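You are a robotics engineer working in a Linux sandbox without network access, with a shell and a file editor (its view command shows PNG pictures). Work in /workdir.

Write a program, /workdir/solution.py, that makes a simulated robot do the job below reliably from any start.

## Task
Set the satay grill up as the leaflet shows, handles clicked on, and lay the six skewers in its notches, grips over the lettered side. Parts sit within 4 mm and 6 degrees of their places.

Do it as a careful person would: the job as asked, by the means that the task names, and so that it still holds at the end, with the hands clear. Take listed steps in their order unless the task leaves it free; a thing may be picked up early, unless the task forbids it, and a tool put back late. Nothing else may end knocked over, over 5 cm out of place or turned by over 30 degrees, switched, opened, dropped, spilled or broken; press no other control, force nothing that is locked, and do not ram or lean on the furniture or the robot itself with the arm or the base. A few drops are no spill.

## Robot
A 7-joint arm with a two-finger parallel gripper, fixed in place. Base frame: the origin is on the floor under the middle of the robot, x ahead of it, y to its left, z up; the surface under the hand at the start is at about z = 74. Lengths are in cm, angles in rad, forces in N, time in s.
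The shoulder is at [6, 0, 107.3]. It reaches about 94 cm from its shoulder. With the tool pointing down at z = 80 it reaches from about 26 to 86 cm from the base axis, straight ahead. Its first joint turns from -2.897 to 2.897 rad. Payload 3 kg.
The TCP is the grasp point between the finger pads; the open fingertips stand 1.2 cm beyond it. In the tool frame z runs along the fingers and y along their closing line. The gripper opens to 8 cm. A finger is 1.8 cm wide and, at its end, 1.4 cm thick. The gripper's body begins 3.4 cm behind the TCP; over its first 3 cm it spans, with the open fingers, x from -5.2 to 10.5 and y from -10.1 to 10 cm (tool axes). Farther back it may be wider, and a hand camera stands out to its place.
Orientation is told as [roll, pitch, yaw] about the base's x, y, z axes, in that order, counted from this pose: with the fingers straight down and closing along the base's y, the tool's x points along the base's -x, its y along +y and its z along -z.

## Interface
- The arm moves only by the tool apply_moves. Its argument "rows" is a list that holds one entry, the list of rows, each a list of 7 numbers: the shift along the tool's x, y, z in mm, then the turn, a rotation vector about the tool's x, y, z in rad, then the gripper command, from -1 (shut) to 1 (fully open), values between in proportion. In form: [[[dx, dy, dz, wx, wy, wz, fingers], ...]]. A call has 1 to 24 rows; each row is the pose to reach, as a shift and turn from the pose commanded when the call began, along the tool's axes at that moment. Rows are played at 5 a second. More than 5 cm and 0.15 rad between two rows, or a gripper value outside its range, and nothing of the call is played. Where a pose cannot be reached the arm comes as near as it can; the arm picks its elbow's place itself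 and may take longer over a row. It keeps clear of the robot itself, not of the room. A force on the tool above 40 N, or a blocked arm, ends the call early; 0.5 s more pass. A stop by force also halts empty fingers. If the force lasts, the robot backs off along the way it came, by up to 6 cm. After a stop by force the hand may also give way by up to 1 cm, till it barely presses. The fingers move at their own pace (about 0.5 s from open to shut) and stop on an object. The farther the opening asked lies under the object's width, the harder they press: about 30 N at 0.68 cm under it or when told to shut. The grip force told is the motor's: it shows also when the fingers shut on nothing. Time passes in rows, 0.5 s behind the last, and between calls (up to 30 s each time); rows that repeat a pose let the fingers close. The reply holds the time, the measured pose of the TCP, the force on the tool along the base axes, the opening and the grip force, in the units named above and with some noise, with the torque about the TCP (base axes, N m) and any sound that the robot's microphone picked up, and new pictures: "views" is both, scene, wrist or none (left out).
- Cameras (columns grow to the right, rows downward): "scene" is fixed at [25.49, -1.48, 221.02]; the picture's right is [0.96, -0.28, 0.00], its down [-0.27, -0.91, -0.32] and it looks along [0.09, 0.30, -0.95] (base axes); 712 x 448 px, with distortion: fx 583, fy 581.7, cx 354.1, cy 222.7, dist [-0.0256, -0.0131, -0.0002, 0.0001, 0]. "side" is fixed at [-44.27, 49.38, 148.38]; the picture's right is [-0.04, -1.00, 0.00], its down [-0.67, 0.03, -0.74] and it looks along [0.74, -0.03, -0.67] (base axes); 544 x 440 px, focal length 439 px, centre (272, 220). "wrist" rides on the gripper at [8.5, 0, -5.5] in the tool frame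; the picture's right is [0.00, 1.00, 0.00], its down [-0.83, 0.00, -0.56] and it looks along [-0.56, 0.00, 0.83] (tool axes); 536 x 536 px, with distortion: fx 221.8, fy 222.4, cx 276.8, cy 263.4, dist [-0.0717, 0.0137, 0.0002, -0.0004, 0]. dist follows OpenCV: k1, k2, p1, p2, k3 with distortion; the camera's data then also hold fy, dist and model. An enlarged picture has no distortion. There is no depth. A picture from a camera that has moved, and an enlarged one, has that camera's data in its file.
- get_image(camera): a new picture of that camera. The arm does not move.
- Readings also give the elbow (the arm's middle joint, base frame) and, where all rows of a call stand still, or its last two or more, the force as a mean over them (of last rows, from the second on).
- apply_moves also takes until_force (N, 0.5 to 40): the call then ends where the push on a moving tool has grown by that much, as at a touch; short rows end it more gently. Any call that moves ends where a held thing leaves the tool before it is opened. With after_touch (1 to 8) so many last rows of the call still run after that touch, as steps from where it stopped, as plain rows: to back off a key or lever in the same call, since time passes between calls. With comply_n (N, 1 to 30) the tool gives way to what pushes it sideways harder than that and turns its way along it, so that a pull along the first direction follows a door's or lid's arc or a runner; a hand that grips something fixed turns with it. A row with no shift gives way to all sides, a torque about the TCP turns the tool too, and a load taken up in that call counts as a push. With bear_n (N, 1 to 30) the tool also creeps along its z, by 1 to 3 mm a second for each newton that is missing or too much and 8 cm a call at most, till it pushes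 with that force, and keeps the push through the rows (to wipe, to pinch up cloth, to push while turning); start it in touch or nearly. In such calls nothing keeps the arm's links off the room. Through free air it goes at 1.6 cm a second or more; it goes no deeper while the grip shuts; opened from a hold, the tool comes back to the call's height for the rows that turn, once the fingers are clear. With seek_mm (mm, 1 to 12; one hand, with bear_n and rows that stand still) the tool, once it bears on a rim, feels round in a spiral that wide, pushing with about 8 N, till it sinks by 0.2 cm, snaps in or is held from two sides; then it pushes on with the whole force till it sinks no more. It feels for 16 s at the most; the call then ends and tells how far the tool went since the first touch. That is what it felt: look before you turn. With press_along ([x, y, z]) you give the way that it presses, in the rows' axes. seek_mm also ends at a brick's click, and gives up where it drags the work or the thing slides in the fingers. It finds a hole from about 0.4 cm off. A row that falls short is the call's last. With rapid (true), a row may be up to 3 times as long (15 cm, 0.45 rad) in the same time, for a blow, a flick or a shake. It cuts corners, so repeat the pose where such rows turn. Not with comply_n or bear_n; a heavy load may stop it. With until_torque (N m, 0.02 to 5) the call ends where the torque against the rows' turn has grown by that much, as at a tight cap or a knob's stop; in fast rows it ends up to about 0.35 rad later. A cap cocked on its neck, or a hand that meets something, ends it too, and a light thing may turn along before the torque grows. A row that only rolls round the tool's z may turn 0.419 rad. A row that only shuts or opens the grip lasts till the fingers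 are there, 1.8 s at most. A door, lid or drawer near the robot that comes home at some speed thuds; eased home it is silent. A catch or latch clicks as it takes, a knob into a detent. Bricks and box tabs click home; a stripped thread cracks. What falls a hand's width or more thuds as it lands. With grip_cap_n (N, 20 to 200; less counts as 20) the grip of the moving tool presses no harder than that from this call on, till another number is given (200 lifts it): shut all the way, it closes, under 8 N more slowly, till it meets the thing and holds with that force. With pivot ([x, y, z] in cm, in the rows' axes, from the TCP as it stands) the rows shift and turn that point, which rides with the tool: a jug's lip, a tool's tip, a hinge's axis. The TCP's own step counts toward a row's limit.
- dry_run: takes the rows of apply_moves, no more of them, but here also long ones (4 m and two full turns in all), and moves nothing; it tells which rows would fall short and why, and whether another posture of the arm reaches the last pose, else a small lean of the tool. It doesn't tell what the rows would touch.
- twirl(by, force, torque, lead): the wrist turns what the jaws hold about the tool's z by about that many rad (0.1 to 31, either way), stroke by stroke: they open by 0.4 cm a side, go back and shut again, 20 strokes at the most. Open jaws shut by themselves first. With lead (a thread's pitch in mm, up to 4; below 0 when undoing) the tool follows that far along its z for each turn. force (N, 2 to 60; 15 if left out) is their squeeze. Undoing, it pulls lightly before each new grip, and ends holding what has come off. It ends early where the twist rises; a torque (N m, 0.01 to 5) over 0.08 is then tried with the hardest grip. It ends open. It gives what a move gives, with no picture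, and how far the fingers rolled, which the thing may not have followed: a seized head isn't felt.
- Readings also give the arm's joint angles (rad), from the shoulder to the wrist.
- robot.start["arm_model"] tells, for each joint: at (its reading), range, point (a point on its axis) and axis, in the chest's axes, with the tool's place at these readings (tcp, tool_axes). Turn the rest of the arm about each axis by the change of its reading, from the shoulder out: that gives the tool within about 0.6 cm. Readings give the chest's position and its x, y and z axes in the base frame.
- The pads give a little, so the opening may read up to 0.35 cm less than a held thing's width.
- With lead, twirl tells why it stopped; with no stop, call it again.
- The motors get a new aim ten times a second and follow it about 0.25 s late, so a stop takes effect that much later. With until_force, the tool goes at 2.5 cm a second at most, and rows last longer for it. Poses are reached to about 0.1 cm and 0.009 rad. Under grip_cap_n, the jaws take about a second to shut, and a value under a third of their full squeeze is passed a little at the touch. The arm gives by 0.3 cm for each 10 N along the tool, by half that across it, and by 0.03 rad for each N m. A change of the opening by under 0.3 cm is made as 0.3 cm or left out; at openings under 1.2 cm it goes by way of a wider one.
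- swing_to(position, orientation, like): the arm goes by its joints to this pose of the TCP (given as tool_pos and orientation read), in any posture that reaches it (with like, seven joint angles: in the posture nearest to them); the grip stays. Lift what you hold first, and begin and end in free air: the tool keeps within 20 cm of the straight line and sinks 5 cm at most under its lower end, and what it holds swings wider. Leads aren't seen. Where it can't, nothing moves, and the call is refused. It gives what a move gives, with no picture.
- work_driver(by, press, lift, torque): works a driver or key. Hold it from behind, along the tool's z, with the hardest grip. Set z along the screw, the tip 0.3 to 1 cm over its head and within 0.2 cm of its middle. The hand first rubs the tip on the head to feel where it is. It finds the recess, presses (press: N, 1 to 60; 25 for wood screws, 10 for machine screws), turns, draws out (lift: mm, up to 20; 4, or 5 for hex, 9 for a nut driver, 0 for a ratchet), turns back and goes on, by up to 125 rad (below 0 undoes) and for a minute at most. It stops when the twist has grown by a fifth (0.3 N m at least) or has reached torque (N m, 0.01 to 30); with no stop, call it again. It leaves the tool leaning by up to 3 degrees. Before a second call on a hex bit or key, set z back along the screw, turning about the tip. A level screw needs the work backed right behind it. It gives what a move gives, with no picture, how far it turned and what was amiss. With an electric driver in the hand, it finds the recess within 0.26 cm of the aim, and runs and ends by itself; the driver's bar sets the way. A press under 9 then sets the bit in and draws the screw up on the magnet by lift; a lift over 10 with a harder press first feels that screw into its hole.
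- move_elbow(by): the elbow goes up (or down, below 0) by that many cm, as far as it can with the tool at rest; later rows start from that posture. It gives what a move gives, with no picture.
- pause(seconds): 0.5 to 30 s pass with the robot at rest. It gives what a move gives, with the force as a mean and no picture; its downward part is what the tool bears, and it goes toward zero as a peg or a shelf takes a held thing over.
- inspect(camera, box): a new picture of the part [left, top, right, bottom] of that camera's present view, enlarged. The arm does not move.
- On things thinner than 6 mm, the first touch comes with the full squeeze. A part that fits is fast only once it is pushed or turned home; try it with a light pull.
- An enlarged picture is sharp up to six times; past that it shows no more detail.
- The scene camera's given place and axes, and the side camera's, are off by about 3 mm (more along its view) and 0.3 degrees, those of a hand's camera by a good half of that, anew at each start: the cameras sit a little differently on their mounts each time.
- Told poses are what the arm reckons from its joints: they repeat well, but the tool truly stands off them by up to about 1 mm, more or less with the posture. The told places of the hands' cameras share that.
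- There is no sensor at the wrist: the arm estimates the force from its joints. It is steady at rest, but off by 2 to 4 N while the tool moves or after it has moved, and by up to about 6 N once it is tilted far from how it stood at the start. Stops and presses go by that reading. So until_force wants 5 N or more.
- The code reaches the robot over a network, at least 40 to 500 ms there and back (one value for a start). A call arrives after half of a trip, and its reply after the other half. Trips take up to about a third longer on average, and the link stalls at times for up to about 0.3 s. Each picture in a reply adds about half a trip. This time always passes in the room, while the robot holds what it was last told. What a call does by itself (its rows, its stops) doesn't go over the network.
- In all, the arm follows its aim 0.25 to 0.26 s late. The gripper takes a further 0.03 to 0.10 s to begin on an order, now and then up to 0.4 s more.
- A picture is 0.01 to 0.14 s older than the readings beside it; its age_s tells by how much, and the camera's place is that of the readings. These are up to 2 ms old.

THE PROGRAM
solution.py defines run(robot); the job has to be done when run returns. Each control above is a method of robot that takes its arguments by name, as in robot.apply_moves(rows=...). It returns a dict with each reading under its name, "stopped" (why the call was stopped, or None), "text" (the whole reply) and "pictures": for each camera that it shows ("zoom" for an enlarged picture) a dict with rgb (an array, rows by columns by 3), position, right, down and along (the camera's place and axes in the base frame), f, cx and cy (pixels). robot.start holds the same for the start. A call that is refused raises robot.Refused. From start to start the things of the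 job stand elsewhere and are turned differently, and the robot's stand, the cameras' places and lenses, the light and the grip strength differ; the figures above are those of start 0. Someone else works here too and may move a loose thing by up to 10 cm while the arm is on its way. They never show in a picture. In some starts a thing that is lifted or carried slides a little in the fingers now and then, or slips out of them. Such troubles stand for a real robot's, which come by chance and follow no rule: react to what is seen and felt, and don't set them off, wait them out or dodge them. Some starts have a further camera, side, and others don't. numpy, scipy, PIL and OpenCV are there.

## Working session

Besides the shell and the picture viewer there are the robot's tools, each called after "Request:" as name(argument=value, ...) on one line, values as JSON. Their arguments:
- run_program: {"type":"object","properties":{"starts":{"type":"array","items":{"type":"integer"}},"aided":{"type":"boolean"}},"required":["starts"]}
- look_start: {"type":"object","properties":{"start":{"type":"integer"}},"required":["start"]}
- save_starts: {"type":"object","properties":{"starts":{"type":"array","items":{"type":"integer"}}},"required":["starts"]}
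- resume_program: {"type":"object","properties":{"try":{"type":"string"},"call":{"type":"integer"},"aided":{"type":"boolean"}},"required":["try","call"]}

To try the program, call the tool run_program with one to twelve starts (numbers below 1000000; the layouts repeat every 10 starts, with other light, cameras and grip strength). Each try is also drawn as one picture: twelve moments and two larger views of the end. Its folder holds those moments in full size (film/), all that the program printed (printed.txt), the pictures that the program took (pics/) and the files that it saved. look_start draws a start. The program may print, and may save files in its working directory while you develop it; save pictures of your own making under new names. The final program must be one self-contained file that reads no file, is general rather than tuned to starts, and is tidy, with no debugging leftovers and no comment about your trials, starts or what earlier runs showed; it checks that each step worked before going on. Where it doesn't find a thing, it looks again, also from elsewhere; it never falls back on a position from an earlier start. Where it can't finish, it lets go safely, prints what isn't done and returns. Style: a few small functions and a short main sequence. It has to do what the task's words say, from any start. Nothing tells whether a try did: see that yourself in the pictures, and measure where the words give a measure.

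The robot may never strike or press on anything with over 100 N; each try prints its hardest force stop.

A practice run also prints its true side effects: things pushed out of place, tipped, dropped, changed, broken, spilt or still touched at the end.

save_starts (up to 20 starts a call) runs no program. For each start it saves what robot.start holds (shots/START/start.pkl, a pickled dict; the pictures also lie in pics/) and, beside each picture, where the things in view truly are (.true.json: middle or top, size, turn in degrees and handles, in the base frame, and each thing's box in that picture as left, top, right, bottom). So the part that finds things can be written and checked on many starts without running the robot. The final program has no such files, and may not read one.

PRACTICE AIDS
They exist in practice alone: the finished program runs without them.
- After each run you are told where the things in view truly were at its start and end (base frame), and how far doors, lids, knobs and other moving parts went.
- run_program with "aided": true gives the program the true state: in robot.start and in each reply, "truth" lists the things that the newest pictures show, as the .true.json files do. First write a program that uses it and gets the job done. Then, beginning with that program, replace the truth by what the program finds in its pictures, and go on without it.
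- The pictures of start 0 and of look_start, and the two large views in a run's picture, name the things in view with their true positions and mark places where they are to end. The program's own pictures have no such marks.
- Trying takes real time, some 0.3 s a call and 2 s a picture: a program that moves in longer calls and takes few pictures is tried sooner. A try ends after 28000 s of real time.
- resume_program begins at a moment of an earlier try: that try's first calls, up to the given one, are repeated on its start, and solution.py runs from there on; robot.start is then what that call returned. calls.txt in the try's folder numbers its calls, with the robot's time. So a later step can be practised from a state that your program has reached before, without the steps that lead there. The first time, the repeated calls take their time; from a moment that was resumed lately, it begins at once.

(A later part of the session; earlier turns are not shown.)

Request:
run_program(starts=[320,321,322,323,324,325,326,327,328,329])

```text
start 320: the program ran to its end; ended at 767 s after 521 calls; force stops 0; side effects: none; picture: runs/092_start320/film.png
truly, at the start (base frame, cm): grill firebox middle [39.8, 41.1, 79.1], turned -46.0 degrees; fire grate middle [20.2, 57.0, 76.2], turned 46.0 degrees; charcoal log middle [9.3, 65.1, 75.7], turned 103.0 degrees; charcoal log middle [36.2, 80.6, 75.7], turned 87.0 degrees; charcoal log middle [12.3, 75.1, 75.7], turned -147.0 degrees; charcoal log middle [23.5, 80.1, 75.7], turned 25.0 degrees; notched rail middle [27.5, 29.0, 76.3], turned -41.0 degrees; notched rail middle [30.3, 32.3, 76.3], turned -41.0 degrees; shrimp skewer middle [47.5, 7.2, 75.4], turned -123.0 degrees; vegetable skewer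 middle [72.4, 19.7, 75.6], turned -150.0 degrees; shrimp skewer middle [56.6, 9.7, 75.5], turned 45.0 degrees; shrimp skewer middle [60.2, 13.3, 75.5], turned 45.0 degrees; vegetable skewer middle [67.7, 38.6, 74.8], turned -143.0 degrees; shrimp skewer middle [63.8, 16.9, 75.5], turned 45.0 degrees; grill handle middle [-5.2, 65.8, 75.2], turned -88.0 degrees; grill handle middle [3.4, 53.8, 75.2], turned 150.0 degrees
truly, at the end (base frame, cm): grill firebox middle [39.8, 41.1, 79.1], turned -46.0 degrees; fire grate middle [39.9, 41.0, 80.4], turned -46.0 degrees; charcoal log middle [33.3, 47.7, 80.5], turned 134.0 degrees; charcoal log middle [42.5, 38.3, 80.5], turned 134.0 degrees; charcoal log middle [46.3, 34.4, 80.5], turned 135.0 degrees; charcoal log middle [37.1, 43.8, 80.5], turned -45.0 degrees; notched rail middle [35.4, 36.6, 84.0], turned 134.0 degrees; notched rail middle [44.5, 45.5, 84.0], turned 134.0 degrees; shrimp skewer middle [30.4, 47.5, 85.0], turned -46.0 degrees; vegetable skewer middle [33.5, 44.3, 85.0], turned -46.0 degrees; shrimp skewer middle [36.6, 41.1, 85.0], turned -46.0 degrees; shrimp skewer middle [46.1, 31.5, 85.0], turned -46.0 degrees; vegetable skewer middle [42.9, 34.6, 85.0], turned -46.0 degrees; shrimp skewer middle [39.8, 37.9, 85.0], turned -46.0 degrees; grill handle middle [51.2, 29.4, 81.7], turned -45.0 degrees; grill handle middle [28.4, 52.8, 81.7], turned 134.0 degrees
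Trying again: the shrimp skewer is not where it was

start 321: the program ran to its end; ended at 973 s after 648 calls; force stops 1, the hardest at 40 N; side effects: none; picture: runs/092_start321/film.png
truly, at the start (base frame, cm): grill firebox middle [55.6, 33.3, 79.1], turned -47.0 degrees; fire grate middle [35.1, 54.7, 76.2], turned 60.0 degrees; charcoal log middle [18.4, 62.1, 75.7], turned -41.0 degrees; charcoal log middle [37.6, 77.8, 75.7], turned -71.0 degrees; charcoal log middle [22.8, 72.0, 75.7], turned 49.0 degrees; charcoal log middle [55.1, 50.7, 75.7], turned -134.0 degrees; notched rail middle [42.3, 22.3, 76.3], turned -46.0 degrees; notched rail middle [45.4, 25.4, 76.3], turned -46.0 degrees; shrimp skewer middle [64.1, -4.0, 75.1], turned -128.0 degrees; vegetable skewer middle [81.6, 13.4, 75.6], turned 45.0 degrees; shrimp skewer middle [70.7, 2.6, 75.5], turned 45.0 degrees; shrimp skewer middle [74.4, 6.2, 75.5], turned 45.0 degrees; vegetable skewer middle [86.1, 15.3, 75.6], turned -132.0 degrees; shrimp skewer middle [78.0, 9.8, 75.5], turned 45.0 degrees; grill handle middle [9.9, 56.2, 75.2], turned 31.0 degrees; grill handle middle [18.1, 44.9, 75.2], turned 59.0 degrees
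truly, at the end (base frame, cm): grill firebox middle [55.6, 33.3, 79.1], turned -47.0 degrees; fire grate middle [55.6, 33.3, 80.4], turned -47.0 degrees; charcoal log middle [49.4, 40.2, 80.5], turned 133.0 degrees; charcoal log middle [58.2, 30.5, 80.5], turned -47.0 degrees; charcoal log middle [62.0, 26.5, 80.5], turned -47.0 degrees; charcoal log middle [53.1, 36.1, 80.5], turned 132.0 degrees; notched rail middle [51.0, 29.1, 84.0], turned 133.0 degrees; notched rail middle [60.4, 37.5, 84.0], turned 133.0 degrees; shrimp skewer middle [46.3, 40.0, 85.0], turned -48.0 degrees; vegetable skewer middle [58.5, 26.8, 85.0], turned -48.0 degrees; shrimp skewer middle [52.3, 33.3, 85.0], turned -48.0 degrees; shrimp skewer middle [55.3, 30.0, 85.0], turned -48.0 degrees; vegetable skewer middle [49.5, 36.8, 85.0], turned -48.0 degrees; shrimp skewer middle [61.4, 23.4, 85.0], turned -48.0 degrees; grill handle middle [66.7, 21.3, 81.7], turned -48.0 degrees; grill handle middle [44.6, 45.3, 81.7], turned -46.0 degrees
Trying again: the arm was stopped on its way (stopped in row 3: the held thing left the tool; the commanded pose is now the measured one)
Trying again: the arm was stopped on its way (stopped in row 3: the held thing left the tool; the commanded pose is now the measured one)
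Trying again: the log is not where it was
Trying again: the arm was stopped on its way (stopped in row 3: the held thing left the tool; the commanded pose is now the measured one)

start 322: the program ran to its end; ended at 1014 s after 540 calls; force stops 0; side effects: sg holder tipped; sg holder on the floor; sg skewer0 on the floor; sg skewer2 on the floor; picture: runs/092_start322/film.png
truly, at the start (base frame, cm): grill firebox middle [46.8, 34.4, 79.1], turned -51.0 degrees; fire grate middle [28.2, 53.8, 76.2], turned 49.0 degrees; charcoal log middle [5.3, 55.6, 75.7], turned -61.0 degrees; charcoal log middle [43.1, 79.4, 75.7], turned -140.0 degrees; charcoal log middle [37.4, 74.4, 75.7], turned -138.0 degrees; charcoal log middle [58.0, 48.3, 75.7], turned 3.0 degrees; notched rail middle [37.1, 17.5, 76.3], turned -50.0 degrees; notched rail middle [40.4, 20.3, 76.3], turned -50.0 degrees; shrimp skewer middle [58.3, -5.4, 75.1], turned -142.0 degrees; vegetable skewer middle [75.6, 11.9, 75.6], turned 40.0 degrees; shrimp skewer middle [63.8, 2.1, 75.5], turned 40.0 degrees; shrimp skewer middle [67.7, 5.4, 75.5], turned 40.0 degrees; vegetable skewer middle [72.2, 37.4, 74.8], turned -136.0 degrees; shrimp skewer middle [71.7, 8.7, 75.5], turned 40.0 degrees; grill handle middle [16.0, 39.3, 75.2], turned 79.0 degrees; grill handle middle [17.9, 60.5, 75.2], turned 118.0 degrees
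truly, at the end (base frame, cm): grill firebox middle [46.8, 34.4, 79.1], turned -51.0 degrees; fire grate middle [46.8, 34.4, 80.4], turned -52.0 degrees; charcoal log middle [41.0, 41.7, 80.5], turned -52.0 degrees; charcoal log middle [49.3, 31.3, 80.5], turned 129.0 degrees; charcoal log middle [44.4, 37.3, 80.5], turned 128.0 degrees; charcoal log middle [52.7, 27.1, 80.5], turned -52.0 degrees; notched rail middle [41.9, 30.5, 84.0], turned 128.0 degrees; notched rail middle [52.1, 2.1, 76.2], turned 88.0 degrees; shrimp skewer middle [67.8, -54.5, 0.7], turned -177.0 degrees; vegetable skewer middle [75.6, 11.9, 75.6], turned 40.0 degrees; shrimp skewer middle [51.0, -23.6, 0.7], turned -167.0 degrees; shrimp skewer middle [55.5, -4.9, 74.7], turned 51.0 degrees; vegetable skewer middle [72.2, 37.4, 74.8], turned -136.0 degrees; shrimp skewer middle [56.5, -1.0, 75.5], turned 52.0 degrees; grill handle middle [36.7, 47.1, 81.7], turned -51.0 degrees; grill handle middle [57.0, 21.6, 81.7], turned 128.0 degrees
Trying again: the arm was stopped on its way (stopped in row 10: the held thing left the tool; the commanded pose is now the measured one)
Trying again: the rail stand is not where it was
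Trying again: the fallen rail was not caught
Trying again: the fallen rail was not caught
Trying again: the fallen rail was not caught
Trying again: the fallen rail was not caught
Trying again: the arm was stopped on its way (stopped in row 5: the held thing left the tool; the commanded pose is now the measured one)
Trying again: the rail stand is not where it was
Trying again: there is no room to stand the fallen rail up
Stopped: there is no room to stand the fallen rail up. Not in place: rail, vegetable skewer, shrimp skewer, shrimp skewer, vegetable skewer, shrimp skewer, shrimp skewer

start 323: the program ran to its end; ended at 635 s after 468 calls; force stops 0; side effects: none; picture: runs/092_start323/film.png
truly, at the start (base frame, cm): grill firebox middle [52.0, 14.6, 79.1], turned -92.0 degrees; fire grate middle [53.0, 41.7, 76.2], turned 0.0 degrees; charcoal log middle [44.6, 60.5, 75.7], turned -143.0 degrees; charcoal log middle [71.4, 31.9, 75.7], turned 77.0 degrees; charcoal log middle [56.3, 57.8, 75.7], turned -175.0 degrees; charcoal log middle [66.7, 57.7, 75.7], turned 74.0 degrees; notched rail middle [35.3, 18.3, 76.3], turned -91.0 degrees; notched rail middle [39.7, 18.2, 76.3], turned -91.0 degrees; shrimp skewer middle [36.0, -12.8, 75.5], turned 2.0 degrees; vegetable skewer middle [69.2, 13.7, 74.8], turned -163.0 degrees; shrimp skewer middle [42.3, -18.3, 75.5], turned -3.0 degrees; shrimp skewer middle [47.4, -18.5, 75.5], turned -3.0 degrees; vegetable skewer middle [60.3, -21.4, 75.6], turned 2.0 degrees; shrimp skewer middle [52.5, -18.7, 75.5], turned -3.0 degrees; grill handle middle [34.5, 48.6, 75.2], turned -21.0 degrees; grill handle middle [33.1, 63.1, 75.2], turned 53.0 degrees
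truly, at the end (base frame, cm): grill firebox middle [52.0, 14.6, 79.1], turned -92.0 degrees; fire grate middle [52.0, 14.5, 80.4], turned -92.0 degrees; charcoal log middle [52.3, 24.0, 80.5], turned 88.0 degrees; charcoal log middle [51.7, 5.3, 80.5], turned -92.0 degrees; charcoal log middle [51.9, 18.3, 80.5], turned 88.0 degrees; charcoal log middle [51.9, 10.6, 80.5], turned -93.0 degrees; notched rail middle [45.7, 14.7, 84.0], turned -92.0 degrees; notched rail middle [58.3, 14.3, 84.0], turned 88.0 degrees; shrimp skewer middle [49.9, 25.9, 85.0], turned -92.0 degrees; vegetable skewer middle [49.5, 7.9, 85.0], turned -92.0 degrees; shrimp skewer middle [49.8, 16.9, 85.0], turned -92.0 degrees; shrimp skewer middle [49.7, 12.3, 85.0], turned -92.0 degrees; vegetable skewer middle [49.9, 21.4, 85.0], turned -92.0 degrees; shrimp skewer middle [49.4, 3.4, 85.0], turned -92.0 degrees; grill handle middle [52.5, 30.9, 81.7], turned -91.0 degrees; grill handle middle [51.6, -1.7, 81.7], turned -92.0 degrees

start 324: the program ran to its end; ended at 906 s after 560 calls; force stops 0; side effects: none; picture: runs/092_start324/film.png
truly, at the start (base frame, cm): grill firebox middle [58.7, 22.5, 79.1], turned -41.0 degrees; fire grate middle [37.7, 39.0, 76.2], turned 48.0 degrees; charcoal log middle [16.9, 55.0, 75.7], turned -80.0 degrees; charcoal log middle [42.0, 71.8, 75.7], turned -67.0 degrees; charcoal log middle [33.5, 63.1, 75.7], turned 123.0 degrees; charcoal log middle [29.2, 50.2, 75.7], turned -68.0 degrees; notched rail middle [42.2, 8.3, 76.3], turned -49.0 degrees; notched rail middle [45.5, 11.2, 76.3], turned -49.0 degrees; shrimp skewer middle [61.3, -14.3, 75.2], turned -135.0 degrees; vegetable skewer middle [82.6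, -1.9, 75.6], turned 45.0 degrees; shrimp skewer middle [71.8, -12.7, 75.5], turned 45.0 degrees; shrimp skewer middle [75.4, -9.1, 75.5], turned 45.0 degrees; vegetable skewer middle [86.2, 1.7, 75.6], turned 45.0 degrees; shrimp skewer middle [79.0, -5.5, 75.5], turned 45.0 degrees; grill handle middle [13.9, 40.1, 75.2], turned -78.0 degrees; grill handle middle [25.9, 24.2, 75.2], turned -106.0 degrees
truly, at the end (base frame, cm): grill firebox middle [58.7, 22.5, 79.1], turned -41.0 degrees; fire grate middle [58.7, 22.5, 80.4], turned 139.0 degrees; charcoal log middle [65.9, 16.5, 80.5], turned -40.0 degrees; charcoal log middle [61.6, 20.1, 80.5], turned -41.0 degrees; charcoal log middle [55.9, 25.0, 80.5], turned 139.0 degrees; charcoal log middle [51.7, 28.6, 80.5], turned -41.0 degrees; notched rail middle [54.6, 17.8, 84.0], turned 139.0 degrees; notched rail middle [62.8, 27.3, 84.0], turned 139.0 degrees; shrimp skewer middle [48.8, 28.2, 85.0], turned -41.0 degrees; vegetable skewer middle [52.1, 25.1, 85.0], turned -41.0 degrees; shrimp skewer middle [55.4, 22.2, 85.0], turned -41.0 degrees; shrimp skewer middle [58.9, 19.3, 85.0], turned -41.0 degrees; vegetable skewer middle [62.3, 16.3, 85.0], turned -41.0 degrees; shrimp skewer middle [65.6, 13.3, 85.0], turned -41.0 degrees; grill handle middle [46.4, 33.2, 81.7], turned -41.0 degrees; grill handle middle [71.0, 11.9, 81.7], turned 139.0 degrees
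Trying again: the arm was stopped on its way (stopped in row 3: the held thing left the tool; the commanded pose is now the measured one)
Trying again: the log is not where it was
Trying again: the arm was stopped on its way (stopped in row 3: the held thing left the tool; the commanded pose is now the measured one)

start 325: the program ran to its end; ended at 742 s after 480 calls; force stops 0; side effects: none; picture: runs/092_start325/film.png
truly, at the start (base frame, cm): grill firebox middle [47.7, 41.4, 79.1], turned -40.0 degrees; fire grate middle [31.5, 60.9, 76.2], turned 46.0 degrees; charcoal log middle [5.0, 70.5, 75.7], turned -13.0 degrees; charcoal log middle [19.4, 74.0, 75.7], turned -112.0 degrees; charcoal log middle [51.2, 59.7, 75.7], turned -41.0 degrees; charcoal log middle [44.1, 78.2, 75.7], turned -141.0 degrees; notched rail middle [33.6, 29.8, 76.3], turned -44.0 degrees; notched rail middle [36.6, 33.0, 76.3], turned -44.0 degrees; shrimp skewer middle [60.2, 1.9, 75.5], turned 45.0 degrees; vegetable skewer middle [74.5, 16.4, 75.6], turned 45.0 degrees; shrimp skewer middle [63.8, 5.6, 75.5], turned 45.0 degrees; shrimp skewer middle [67.3, 9.2, 75.5], turned 45.0 degrees; vegetable skewer middle [82.7, 22.6, 75.4], turned -103.0 degrees; shrimp skewer middle [70.9, 12.8, 75.5], turned 45.0 degrees; grill handle middle [9.2, 56.0, 75.2], turned 76.0 degrees; grill handle middle [18.1, 43.9, 75.2], turned 54.0 degrees
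truly, at the end (base frame, cm): grill firebox middle [47.7, 41.4, 79.1], turned -40.0 degrees; fire grate middle [47.7, 41.3, 80.4], turned -40.0 degrees; charcoal log middle [40.5, 47.3, 80.5], turned -40.0 degrees; charcoal log middle [44.8, 43.8, 80.5], turned 140.0 degrees; charcoal log middle [54.9, 35.4, 80.5], turned 140.0 degrees; charcoal log middle [50.6, 38.9, 80.5], turned 140.0 degrees; notched rail middle [43.6, 36.6, 84.0], turned 140.0 degrees; notched rail middle [51.8, 46.1, 84.0], turned 140.0 degrees; shrimp skewer middle [37.5, 46.8, 85.0], turned -40.0 degrees; vegetable skewer middle [51.4, 35.3, 85.0], turned -40.0 degrees; shrimp skewer middle [44.5, 41.0, 85.0], turned -40.0 degrees; shrimp skewer middle [47.9, 38.1, 85.0], turned -40.0 degrees; vegetable skewer middle [41.0, 43.9, 85.0], turned -40.0 degrees; shrimp skewer middle [54.9, 32.4, 85.0], turned -40.0 degrees; grill handle middle [60.2, 31.0, 81.7], turned -39.0 degrees; grill handle middle [35.2, 51.9, 81.7], turned -41.0 degrees

start 326: the program ran to its end; ended at 713 s after 516 calls; force stops 0; side effects: none; picture: runs/092_start326/film.png
truly, at the start (base frame, cm): grill firebox middle [41.5, 40.5, 79.1], turned -42.0 degrees; fire grate middle [22.1, 59.9, 76.2], turned 45.0 degrees; charcoal log middle [3.5, 70.9, 75.7], turned -31.0 degrees; charcoal log middle [16.2, 75.3, 75.7], turned -101.0 degrees; charcoal log middle [37.6, 74.4, 75.7], turned -124.0 degrees; charcoal log middle [25.2, 83.9, 75.7], turned 138.0 degrees; notched rail middle [26.3, 30.0, 76.3], turned -47.0 degrees; notched rail middle [29.5, 33.0, 76.3], turned -47.0 degrees; shrimp skewer middle [50.6, 1.2, 75.2], turned 38.0 degrees; vegetable skewer middle [67.2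, 19.7, 75.6], turned 47.0 degrees; shrimp skewer middle [56.7, 8.5, 75.5], turned 47.0 degrees; shrimp skewer middle [60.2, 12.2, 75.5], turned 47.0 degrees; vegetable skewer middle [62.1, 40.7, 74.8], turned -116.0 degrees; shrimp skewer middle [63.7, 16.0, 75.5], turned 47.0 degrees; grill handle middle [2.3, 54.5, 75.2], turned 54.0 degrees; grill handle middle [10.6, 44.1, 75.2], turned 67.0 degrees
truly, at the end (base frame, cm): grill firebox middle [41.5, 40.5, 79.1], turned -42.0 degrees; fire grate middle [41.5, 40.6, 80.4], turned -43.0 degrees; charcoal log middle [34.6, 46.7, 80.5], turned -43.0 degrees; charcoal log middle [48.4, 34.2, 80.5], turned 137.0 degrees; charcoal log middle [38.6, 43.1, 80.5], turned 138.0 degrees; charcoal log middle [44.3, 38.0, 80.5], turned 138.0 degrees; notched rail middle [37.3, 35.8, 84.0], turned 138.0 degrees; notched rail middle [45.7, 45.2, 84.0], turned 138.0 degrees; shrimp skewer middle [31.6, 46.4, 85.0], turned -42.0 degrees; vegetable skewer middle [34.9, 43.3, 85.0], turned -43.0 degrees; shrimp skewer middle [38.1, 40.2, 85.0], turned -42.0 degrees; shrimp skewer middle [41.4, 37.2, 85.0], turned -42.0 degrees; vegetable skewer middle [44.9, 34.2, 85.0], turned -42.0 degrees; shrimp skewer middle [48.1, 31.1, 85.0], turned -42.0 degrees; grill handle middle [53.5, 29.5, 81.7], turned -42.0 degrees; grill handle middle [29.4, 51.5, 81.7], turned -42.0 degrees

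start 327: the program ran to its end; ended at 742 s after 484 calls; force stops 0; side effects: none; picture: runs/092_start327/film.png
truly, at the start (base frame, cm): grill firebox middle [41.3, 49.9, 79.1], turned -36.0 degrees; fire grate middle [19.9, 65.1, 76.2], turned 44.0 degrees; charcoal log middle [-0.3, 80.8, 75.7], turned 137.0 degrees; charcoal log middle [16.7, 78.6, 75.7], turned 50.0 degrees; charcoal log middle [45.9, 65.3, 75.7], turned -144.0 degrees; charcoal log middle [30.0, 83.1, 75.7], turned 132.0 degrees; notched rail middle [28.7, 35.7, 76.3], turned -45.0 degrees; notched rail middle [31.8, 38.8, 76.3], turned -45.0 degrees; shrimp skewer middle [46.1, 13.1, 74.7], turned 46.0 degrees; vegetable skewer middle [68.1, 29.4, 75.6], turned 51.0 degrees; shrimp skewer middle [58.3, 13.1, 75.5], turned -129.0 degrees; shrimp skewer middle [61.7, 21.4, 75.5], turned 51.0 degrees; vegetable skewer middle [74.7, 31.7, 75.6], turned -138.0 degrees; shrimp skewer middle [64.9, 25.4, 75.5], turned 51.0 degrees; grill handle middle [2.3, 64.5, 75.2], turned 83.0 degrees; grill handle middle [10.4, 48.2, 75.2], turned -137.0 degrees
truly, at the end (base frame, cm): grill firebox middle [41.3, 49.9, 79.1], turned -36.0 degrees; fire grate middle [41.3, 49.9, 80.4], turned -37.0 degrees; charcoal log middle [48.6, 44.3, 80.5], turned 144.0 degrees; charcoal log middle [33.7, 55.5, 80.5], turned -36.0 degrees; charcoal log middle [38.1, 52.2, 80.5], turned 143.0 degrees; charcoal log middle [44.3, 47.5, 80.5], turned 143.0 degrees; notched rail middle [37.5, 44.9, 84.0], turned 144.0 degrees; notched rail middle [44.9, 55.0, 84.0], turned 144.0 degrees; shrimp skewer middle [30.9, 54.8, 85.0], turned -36.0 degrees; vegetable skewer middle [34.4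, 52.0, 85.0], turned -36.0 degrees; shrimp skewer middle [38.1, 49.4, 85.0], turned -36.0 degrees; shrimp skewer middle [41.7, 46.8, 85.0], turned -36.0 degrees; vegetable skewer middle [45.3, 44.0, 85.0], turned -36.0 degrees; shrimp skewer middle [48.9, 41.4, 85.0], turned -36.0 degrees; grill handle middle [54.4, 40.2, 81.7], turned -37.0 degrees; grill handle middle [28.1, 59.6, 81.7], turned 144.0 degrees

start 328: the program ran to its end; ended at 657 s after 503 calls; force stops 0; side effects: none; picture: runs/092_start328/film.png
truly, at the start (base frame, cm): grill firebox middle [60.0, 15.6, 79.1], turned -94.0 degrees; fire grate middle [58.0, 41.7, 76.2], turned 0.0 degrees; charcoal log middle [49.2, 54.0, 75.7], turned 0.0 degrees; charcoal log middle [55.0, 53.1, 75.7], turned -2.0 degrees; charcoal log middle [62.1, 55.5, 75.7], turned -3.0 degrees; charcoal log middle [73.2, 54.7, 75.7], turned -147.0 degrees; notched rail middle [41.4, 18.0, 76.3], turned -98.0 degrees; notched rail middle [45.8, 17.5, 76.3], turned -98.0 degrees; shrimp skewer middle [40.8, -17.7, 75.5], turned -1.0 degrees; vegetable skewer middle [61.2, -17.9, 75.6], turned -1.0 degrees; shrimp skewer middle [45.9, -17.8, 75.5], turned -1.0 degrees; shrimp skewer middle [51.0, -17.8, 75.5], turned -1.0 degrees; vegetable skewer middle [83.1, -12.5, 74.8], turned 163.0 degrees; shrimp skewer middle [56.1, -17.9, 75.5], turned -1.0 degrees; grill handle middle [57.9, 66.7, 75.2], turned 100.0 degrees; grill handle middle [40.5, 49.2, 75.2], turned 0.0 degrees
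truly, at the end (base frame, cm): grill firebox middle [60.0, 15.6, 79.1], turned -94.0 degrees; fire grate middle [60.0, 15.4, 80.4], turned -94.0 degrees; charcoal log middle [60.7, 24.9, 80.5], turned -94.0 degrees; charcoal log middle [59.5, 6.1, 80.5], turned -94.0 degrees; charcoal log middle [60.3, 19.4, 80.5], turned -94.0 degrees; charcoal log middle [59.7, 11.7, 80.5], turned 86.0 degrees; notched rail middle [53.7, 15.9, 84.0], turned -94.0 degrees; notched rail middle [66.3, 15.1, 84.0], turned -94.0 degrees; shrimp skewer middle [58.5, 26.8, 85.0], turned -94.0 degrees; vegetable skewer middle [58.1, 22.4, 85.0], turned -94.0 degrees; shrimp skewer middle [57.8, 17.9, 85.0], turned -94.0 degrees; shrimp skewer middle [57.5, 13.4, 85.0], turned -94.0 degrees; vegetable skewer middle [57.3, 8.9, 85.0], turned -94.0 degrees; shrimp skewer middle [56.9, 4.5, 85.0], turned -94.0 degrees; grill handle middle [58.9, -0.7, 81.7], turned 86.0 degrees; grill handle middle [61.2, 31.8, 81.7], turned -94.0 degrees

start 329: the program ran to its end; ended at 756 s after 481 calls; force stops 0; side effects: none; picture: runs/092_start329/film.png
truly, at the start (base frame, cm): grill firebox middle [39.6, 45.7, 79.1], turned 137.0 degrees; fire grate middle [15.9, 58.4, 76.2], turned 41.0 degrees; charcoal log middle [-11.5, 60.9, 75.7], turned 38.0 degrees; charcoal log middle [-1.9, 75.0, 75.7], turned 41.0 degrees; charcoal log middle [35.2, 78.9, 75.7], turned 78.0 degrees; charcoal log middle [17.1, 80.9, 75.7], turned -49.0 degrees; notched rail middle [23.9, 24.9, 76.3], turned -44.0 degrees; notched rail middle [26.9, 28.0, 76.3], turned -44.0 degrees; shrimp skewer middle [46.9, 5.8, 75.5], turned 45.0 degrees; vegetable skewer middle [61.2, 20.3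, 75.6], turned 45.0 degrees; shrimp skewer middle [50.5, 9.4, 75.5], turned 45.0 degrees; shrimp skewer middle [54.0, 13.0, 75.5], turned 45.0 degrees; vegetable skewer middle [75.8, 29.5, 74.9], turned 101.0 degrees; shrimp skewer middle [57.6, 16.7, 75.5], turned 45.0 degrees; grill handle middle [6.2, 63.3, 75.2], turned 143.0 degrees; grill handle middle [21.5, 41.7, 75.2], turned -137.0 degrees
truly, at the end (base frame, cm): grill firebox middle [39.6, 45.7, 79.1], turned 137.0 degrees; fire grate middle [39.7, 45.7, 80.4], turned 137.0 degrees; charcoal log middle [46.4, 39.3, 80.5], turned 135.0 degrees; charcoal log middle [32.8, 52.1, 80.5], turned -43.0 degrees; charcoal log middle [36.8, 48.3, 80.5], turned 136.0 degrees; charcoal log middle [42.5, 43.0, 80.5], turned 137.0 degrees; notched rail middle [43.9, 50.3, 84.0], turned -43.0 degrees; notched rail middle [35.2, 41.2, 84.0], turned -43.0 degrees; shrimp skewer middle [49.4, 39.8, 85.0], turned 137.0 degrees; vegetable skewer middle [46.1, 42.7, 85.0], turned 137.0 degrees; shrimp skewer middle [42.8, 45.8, 85.0], turned 137.0 degrees; shrimp skewer middle [39.5, 49.0, 85.0], turned 137.0 degrees; vegetable skewer middle [36.3, 52.1, 85.0], turned 136.0 degrees; shrimp skewer middle [33.0, 55.2, 85.0], turned 137.0 degrees; grill handle middle [51.4, 34.5, 81.7], turned -44.0 degrees; grill handle middle [27.8, 56.9, 81.7], turned -44.0 degrees
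Trying again: the arm was stopped on its way (stopped in row 4: the held thing left the tool; the commanded pose is now the measured one)
```

View /workdir/runs/092_start322/film.png

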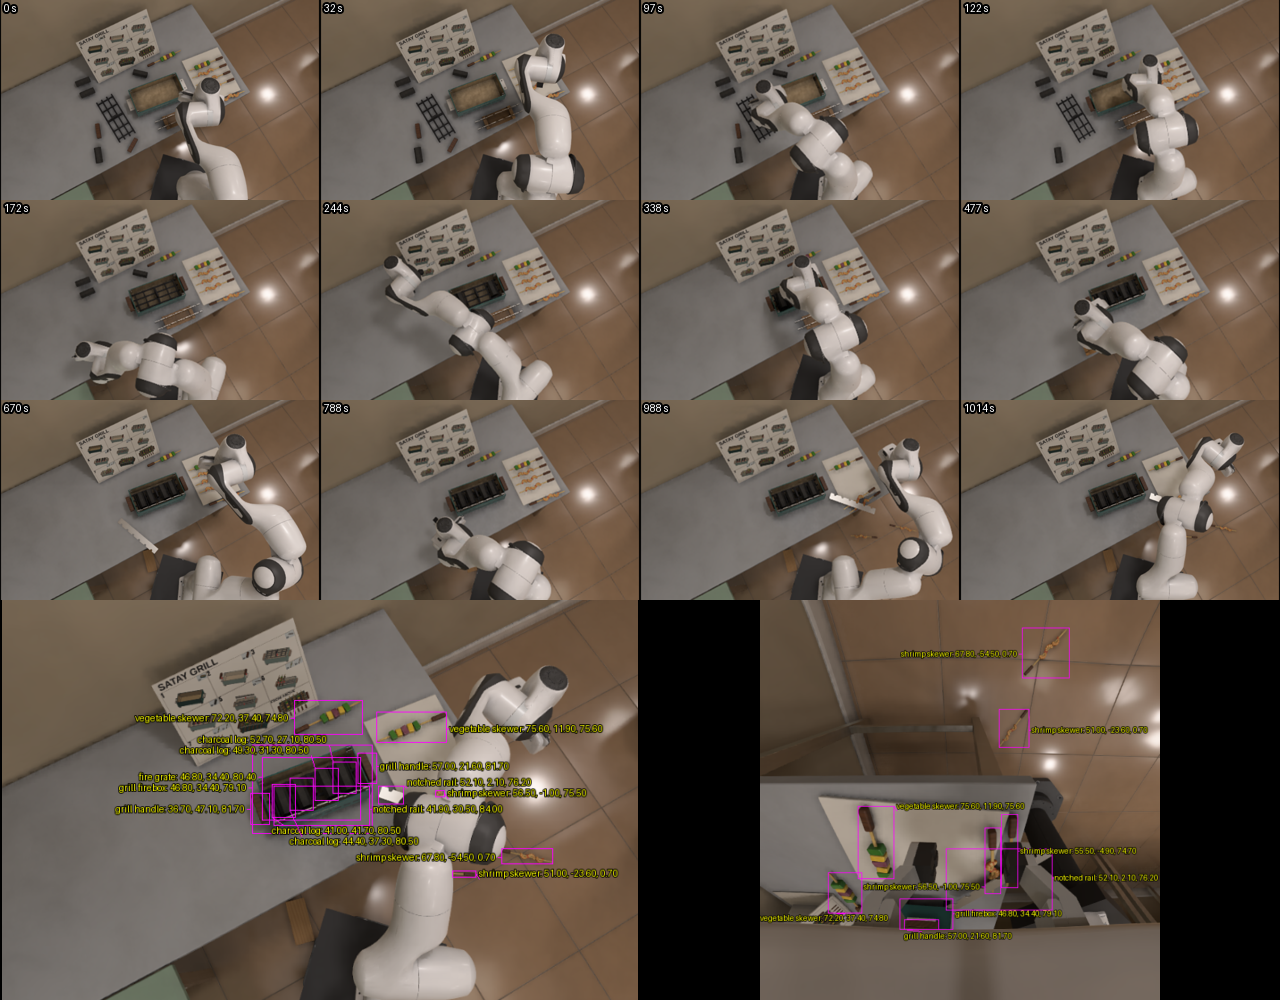

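```bash
cd /workdir; cat tmp/build.sh tmp/lg.sh tmp/raw.py; ls runs/092_start322/pics | wc -l; grep -n -i "left the tool\|thud\|stopped" runs/092_start322/calls.txt | cut -c1-220 | head -40; sed -n '300,303p' runs/092_start322/calls.txt | cut -c1-300
```

```text
cd /workdir && cat src/[a-y]_*.py tmp/devtail.py > solution.py && python -c "import ast;ast.parse(open('solution.py').read())"
# usage: lg.sh start from-call to-call [grep -v pattern]
d=$(ls -d /workdir/runs/*$1 | tail -1)
awk -v a=${2:-0} -v b=${3:-9999} '{c=substr($1,2)+0; if (c>=a && c<=b) print}' $d/log.txt | grep -v -E "${4:-trial|sits|changed by as much}" | sed -E 's/refit box \[[^]]*\]/box/; s/(load|review) \[[^]]*\]/\1/; s/ firebox$//; s/ q \[.*//; s/ [0-9]+s\]/]/; s/; the commanded pose is now the measured one//' | cut -c1-${W:-170}
# usage: raw.py run gamma picname... : raw pictures of a run
import sys,cv2,numpy as np,glob
ims=[]
for n in sys.argv[3:]:
    f=glob.glob(f'/workdir/runs/{sys.argv[1]}/pics/{int(n):03d}_*.png')[0]
    im=(255*(cv2.imread(f)/255.)**float(sys.argv[2])).astype(np.uint8)[:440]; cv2.putText(im,n,(5,20),0,0.6,(0,255,255),2); ims.append(im)
cols=min(3,len(ims)); H=max(i.shape[0] for i in ims); W=max(i.shape[1] for i in ims)
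M=np.zeros(((len(ims)+cols-1)//cols*H,cols*W,3),np.uint8)
for k,i in enumerate(ims): M[k//cols*H:k//cols*H+i.shape[0],k%cols*W:k%cols*W+i.shape[1]]=i
cv2.imwrite('/workdir/tmp/a.png',M)
266
300 414.1 s apply_moves
301 414.1 s get_image
302 418.0 s apply_moves
303 418.8 s apply_moves
```

```bash
cd /workdir; ls runs/092_start322/pics | grep png | awk '{printf "%s ", $1}' | sed 's/.png//g' | cut -c600-2400; echo; awk '$2>430 && $2<700 && $4=="get_image" {printf "%s(%s) ", $1, $2}' runs/092_start322/calls.txt; sh tmp/build.sh
```

```text
268_wrist 274_wrist 282_wrist 285_wrist 287_wrist 303_wrist 305_wrist 314_wrist 316_wrist 330_wrist 335_wrist 339_wrist 341_wrist 349_wrist 351_wrist 354_wrist 358_wrist 360_wrist 368_wrist 370_wrist 372_wrist 376_wrist 378_wrist 386_wrist 388_wrist 390_wrist 394_wrist 396_wrist 406_wrist 407_wrist 418_wrist 421_wrist 423_wrist 427_wrist 428_scene 430_wrist 431_scene 437_wrist 439_wrist 446_wrist 448_wrist 459_wrist 461_wrist 470_wrist 472_wrist 482_wrist 484_wrist 486_wrist 495_wrist 497_wrist 499_wrist 503_wrist 505_wrist 515_wrist 517_wrist 519_wrist 524_wrist 526_wrist 535_wrist 537_wrist 539_wrist 543_wrist 545_wrist 555_wrist 556_wrist 569_wrist 571_wrist 573_wrist 577_wrist 578_scene 581_wrist 582_scene 586_wrist 

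314(432.7) 316(436.9) 318(441.2) 321(479.9) 323(481.3) 331(492.7) 333(497.0) 335(501.2) 338(535.0) 340(536.3) 348(549.8) 350(554.1) 352(558.4) 355(594.3) 357(595.7) 367(606.1) 368(606.3) 379(620.8) 381(625.1) 383(629.4) 386(665.4) 387(665.5) 389(670.2) 390(670.3) 396(686.9) 398(688.3) 405(695.6) 407(697.1) 
```

Request:
run_program(starts=[322], aided=true)

```text
start 322: the program ran to its end; ended at 922 s after 431 calls; force stops 0; side effects: none; picture: runs/093_start322/film.png
truly, at the start (base frame, cm): grill firebox middle [46.8, 34.4, 79.1], turned -51.0 degrees; fire grate middle [28.2, 53.8, 76.2], turned 49.0 degrees; charcoal log middle [5.3, 55.6, 75.7], turned -61.0 degrees; charcoal log middle [43.1, 79.4, 75.7], turned -140.0 degrees; charcoal log middle [37.4, 74.4, 75.7], turned -138.0 degrees; charcoal log middle [58.0, 48.3, 75.7], turned 3.0 degrees; notched rail middle [37.1, 17.5, 76.3], turned -50.0 degrees; notched rail middle [40.4, 20.3, 76.3], turned -50.0 degrees; shrimp skewer middle [58.3, -5.4, 75.1], turned -142.0 degrees; vegetable skewer middle [75.6, 11.9, 75.6], turned 40.0 degrees; shrimp skewer middle [63.8, 2.1, 75.5], turned 40.0 degrees; shrimp skewer middle [67.7, 5.4, 75.5], turned 40.0 degrees; vegetable skewer middle [72.2, 37.4, 74.8], turned -136.0 degrees; shrimp skewer middle [71.7, 8.7, 75.5], turned 40.0 degrees; grill handle middle [16.0, 39.3, 75.2], turned 79.0 degrees; grill handle middle [17.9, 60.5, 75.2], turned 118.0 degrees
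truly, at the end (base frame, cm): grill firebox middle [46.9, 34.4, 79.1], turned -51.0 degrees; fire grate middle [46.9, 34.4, 80.4], turned -51.0 degrees; charcoal log middle [41.0, 41.6, 80.5], turned -51.0 degrees; charcoal log middle [49.3, 31.4, 80.5], turned 129.0 degrees; charcoal log middle [44.4, 37.4, 80.5], turned 129.0 degrees; charcoal log middle [52.7, 27.0, 80.5], turned -51.0 degrees; notched rail middle [41.8, 30.5, 84.0], turned 128.0 degrees; notched rail middle [30.4, 40.1, 74.1], turned -99.0 degrees; shrimp skewer middle [58.3, -5.4, 75.1], turned -142.0 degrees; vegetable skewer middle [75.6, 11.9, 75.6], turned 40.0 degrees; shrimp skewer middle [63.8, 2.1, 75.5], turned 40.0 degrees; shrimp skewer middle [67.7, 5.4, 75.5], turned 40.0 degrees; vegetable skewer middle [72.2, 37.4, 74.8], turned -136.0 degrees; shrimp skewer middle [71.7, 8.7, 75.5], turned 40.0 degrees; grill handle middle [36.7, 47.1, 81.7], turned -51.0 degrees; grill handle middle [57.0, 21.6, 81.7], turned 128.0 degrees
Trying again: the arm was stopped on its way (stopped in row 15: the held thing left the tool; the commanded pose is now the measured one)
Trying again: the arm was stopped on its way (stopped in row 10: the held thing left the tool; the commanded pose is now the measured one)
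Trying again: no fallen rail can be reached
Trying again: no fallen rail can be reached
Trying again: no fallen rail can be reached
Trying again: no fallen rail can be reached
Trying again: no fallen rail can be reached
Trying again: no fallen rail can be reached
Trying again: no fallen rail can be reached
Trying again: no fallen rail can be reached
Stopped: no fallen rail can be reached. Not in place: rail, vegetable skewer, shrimp skewer, shrimp skewer, vegetable skewer, shrimp skewer, shrimp skewer
```

```bash
cd /workdir; cp old/final_v3.py solution.py; python3 tmp/raw.py 092_start322 0.7 335 339 341 349 351 354 358 360 368
```

```text
(no output)
```

View /workdir/tmp/a.png

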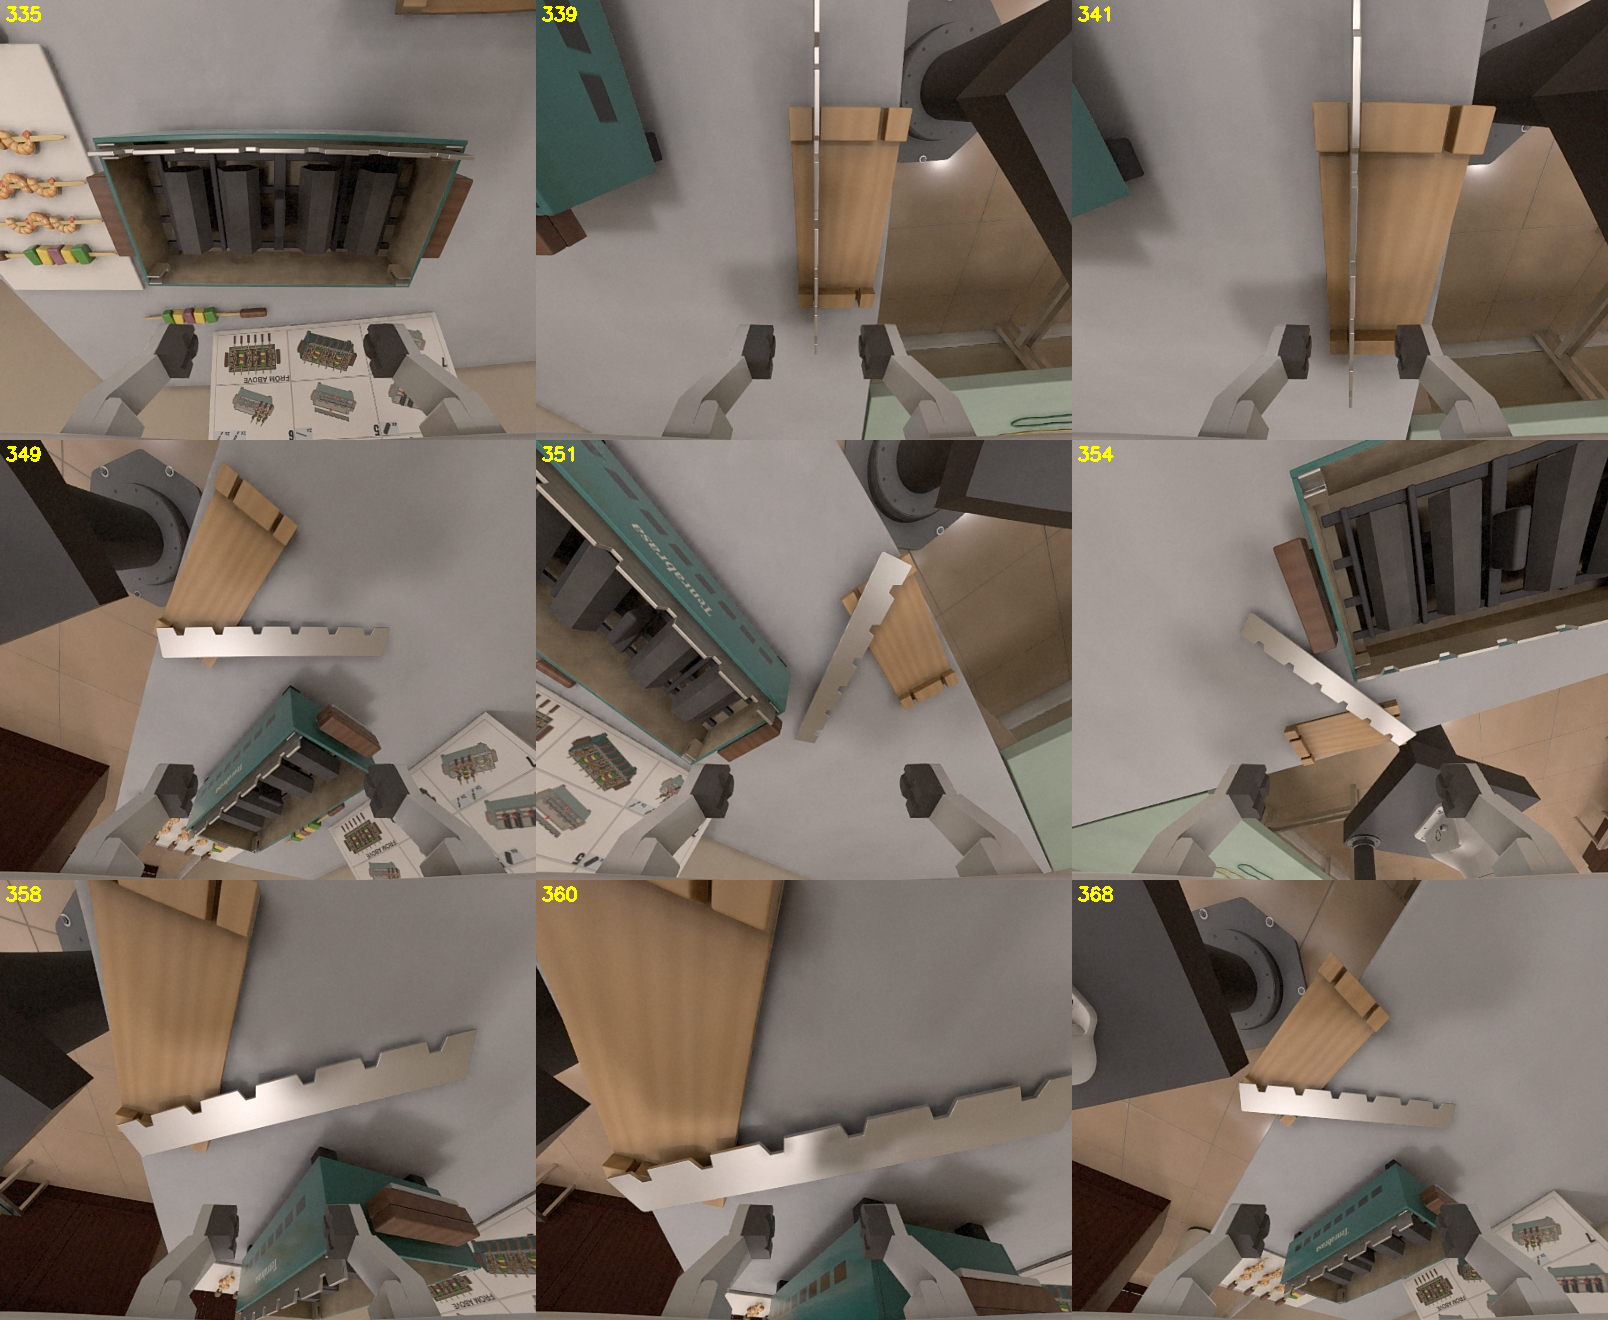

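```bash
cd /workdir; grep -n "TROUBLE" runs/093_start322/log.txt | cut -c1-150 | head -4; sh tmp/lg.sh 093_start322 300 380 "trial|sits|changed by as much|refit box" | head -70
```

```text
116:[44 87s] TROUBLE the arm was stopped on its way (stopped in row 15: the held thing left the tool; the commanded pose is now the measured one)
398:[360 498s] TROUBLE the arm was stopped on its way (stopped in row 10: the held thing left the tool; the commanded pose is now the measured one)
406:[367 512s] TROUBLE no fallen rail can be reached
414:[374 559s] TROUBLE no fallen rail can be reached
[300] locate [38.87 18.97 74.1 129.89 0.05 0.25] s=0.94 n=67 rail stand
[306] pinch rail stand -0.014 1.940 44.900
[311] PLAN rail [16.46 35.03 74.61 129.89 0.05 0.25] grip [0. 0. 3.5 0. 0. 0.] 1.900 None
[314] locate [18.24 36.39 74.11 130.23 -0.06 0.27] s=0.93 n=159 rail stand
[314] locate [16.55 34.95 74.62 130.06 -0.05 0.27] s=0.99 n=427 err=[0.1 0. 0.1 0.1] rail
[316] locate [18.2 36.44 74.13 130.12 -0.18 0.3] s=0.95 n=106 rail stand
[316] locate [16.48 35. 74.64 130.18 -0.15 0.31] s=0.98 n=391 err=[0. 0. 0.1 0.2] rail
[322] pinch rail -0.027 0.270 45.100
[327] load s=0.96 n=246 err=[0. -0.1 0.1 -0.1] rail moved [0. 0.01 0. 0.32 0.01 0.]
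[329] load s=0.96 n=250 err=[0. 0. 0.2 -0.1] tilt=1 rail moved [-0.01 0.01 0. -0.06 0.01 -0.01]
[342] load s=0.98 n=242 err=[0. 0. 0.1 0.6] rail moved [0.01 -0.03 0. -0.02 0.02 0.01]
[342] lowered 0.050
[347] review s=0.91 n=378 err=[-0.2 0.2 0.1 1.] rail off [-0.09 -0.26 0. 0.02 -0.01 0.05]
[347] PLAN rail [19.89 37.86 74.62 130.12 -0.18 0.3] grip [0. 0. 3.5 0. 0. 0.] 1.900 None
[350] locate [18.2 36.42 74.13 130.19 -0.19 0.26] s=0.97 n=167 rail stand
[350] locate [19.86 37.8 74.62 130.18 -0.18 0.29] s=0.97 n=392 err=[0. 0. 0.1 0.2] rail
[352] locate [18.19 36.41 74.13 130.28 -0.29 0.19] s=0.90 n=140 rail stand
[352] locate [19.86 37.81 74.63 130.13 -0.25 0.24] s=0.97 n=360 err=[0. 0. 0.1 0.1] rail
[358] pinch rail -0.015 0.270 45.200
[360] reply stopped in row 10: the held thing left the tool at [29.76 40.47 90.54 -111.07 0.29 179.71] off [15.35 -4.91 2.1 -0.01 -0. -1.55] F [2.0, 1.0, -4.0]
[360] TROUBLE the arm was stopped on its way (stopped in row 10: the held thing left the tool)
[367] finds rail []
[367] RUMMAGED [28.24 38.06 74.34 -98.92 0.3 23.37] s=0.43 n=1286 err=[2.4 -1.8 2. 0.1] tilt=90 rail
[367] RUMMAGED [30.5 40.08 74.02 80.98 0.01 5.91] s=0.71 n=700 fallen rail
[367] resting [30.52 40.09 74.05 80.96 0. 0.07] s=0.71 n=699 fallen rail
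[367] TROUBLE no fallen rail can be reached
[374] finds fallen rail []
[374] RUMMAGED [28.77 41.64 74.3 -99.04 0.16 21.05] s=0.43 n=1282 err=[-1.3 -1.8 2. 0.] tilt=90 rail
[374] RUMMAGED [30.47 40.07 74.02 80.92 0.03 5.24] s=0.71 n=675 fallen rail
[374] resting [30.48 40.06 74.04 80.91 -0.03 0.06] s=0.70 n=675 fallen rail
[374] TROUBLE no fallen rail can be reached
```

```bash
cd /workdir; python3 tmp/raw.py 092_start322 0.7 372 376 378 386 388 390 394 396 406 407 418 421; ls runs/092_start322/film
```

```text
00_0s.png
01_32s.png
02_97s.png
03_122s.png
04_172s.png
05_244s.png
06_338s.png
07_477s.png
08_670s.png
09_788s.png
10_988s.png
11_1014s.png
```

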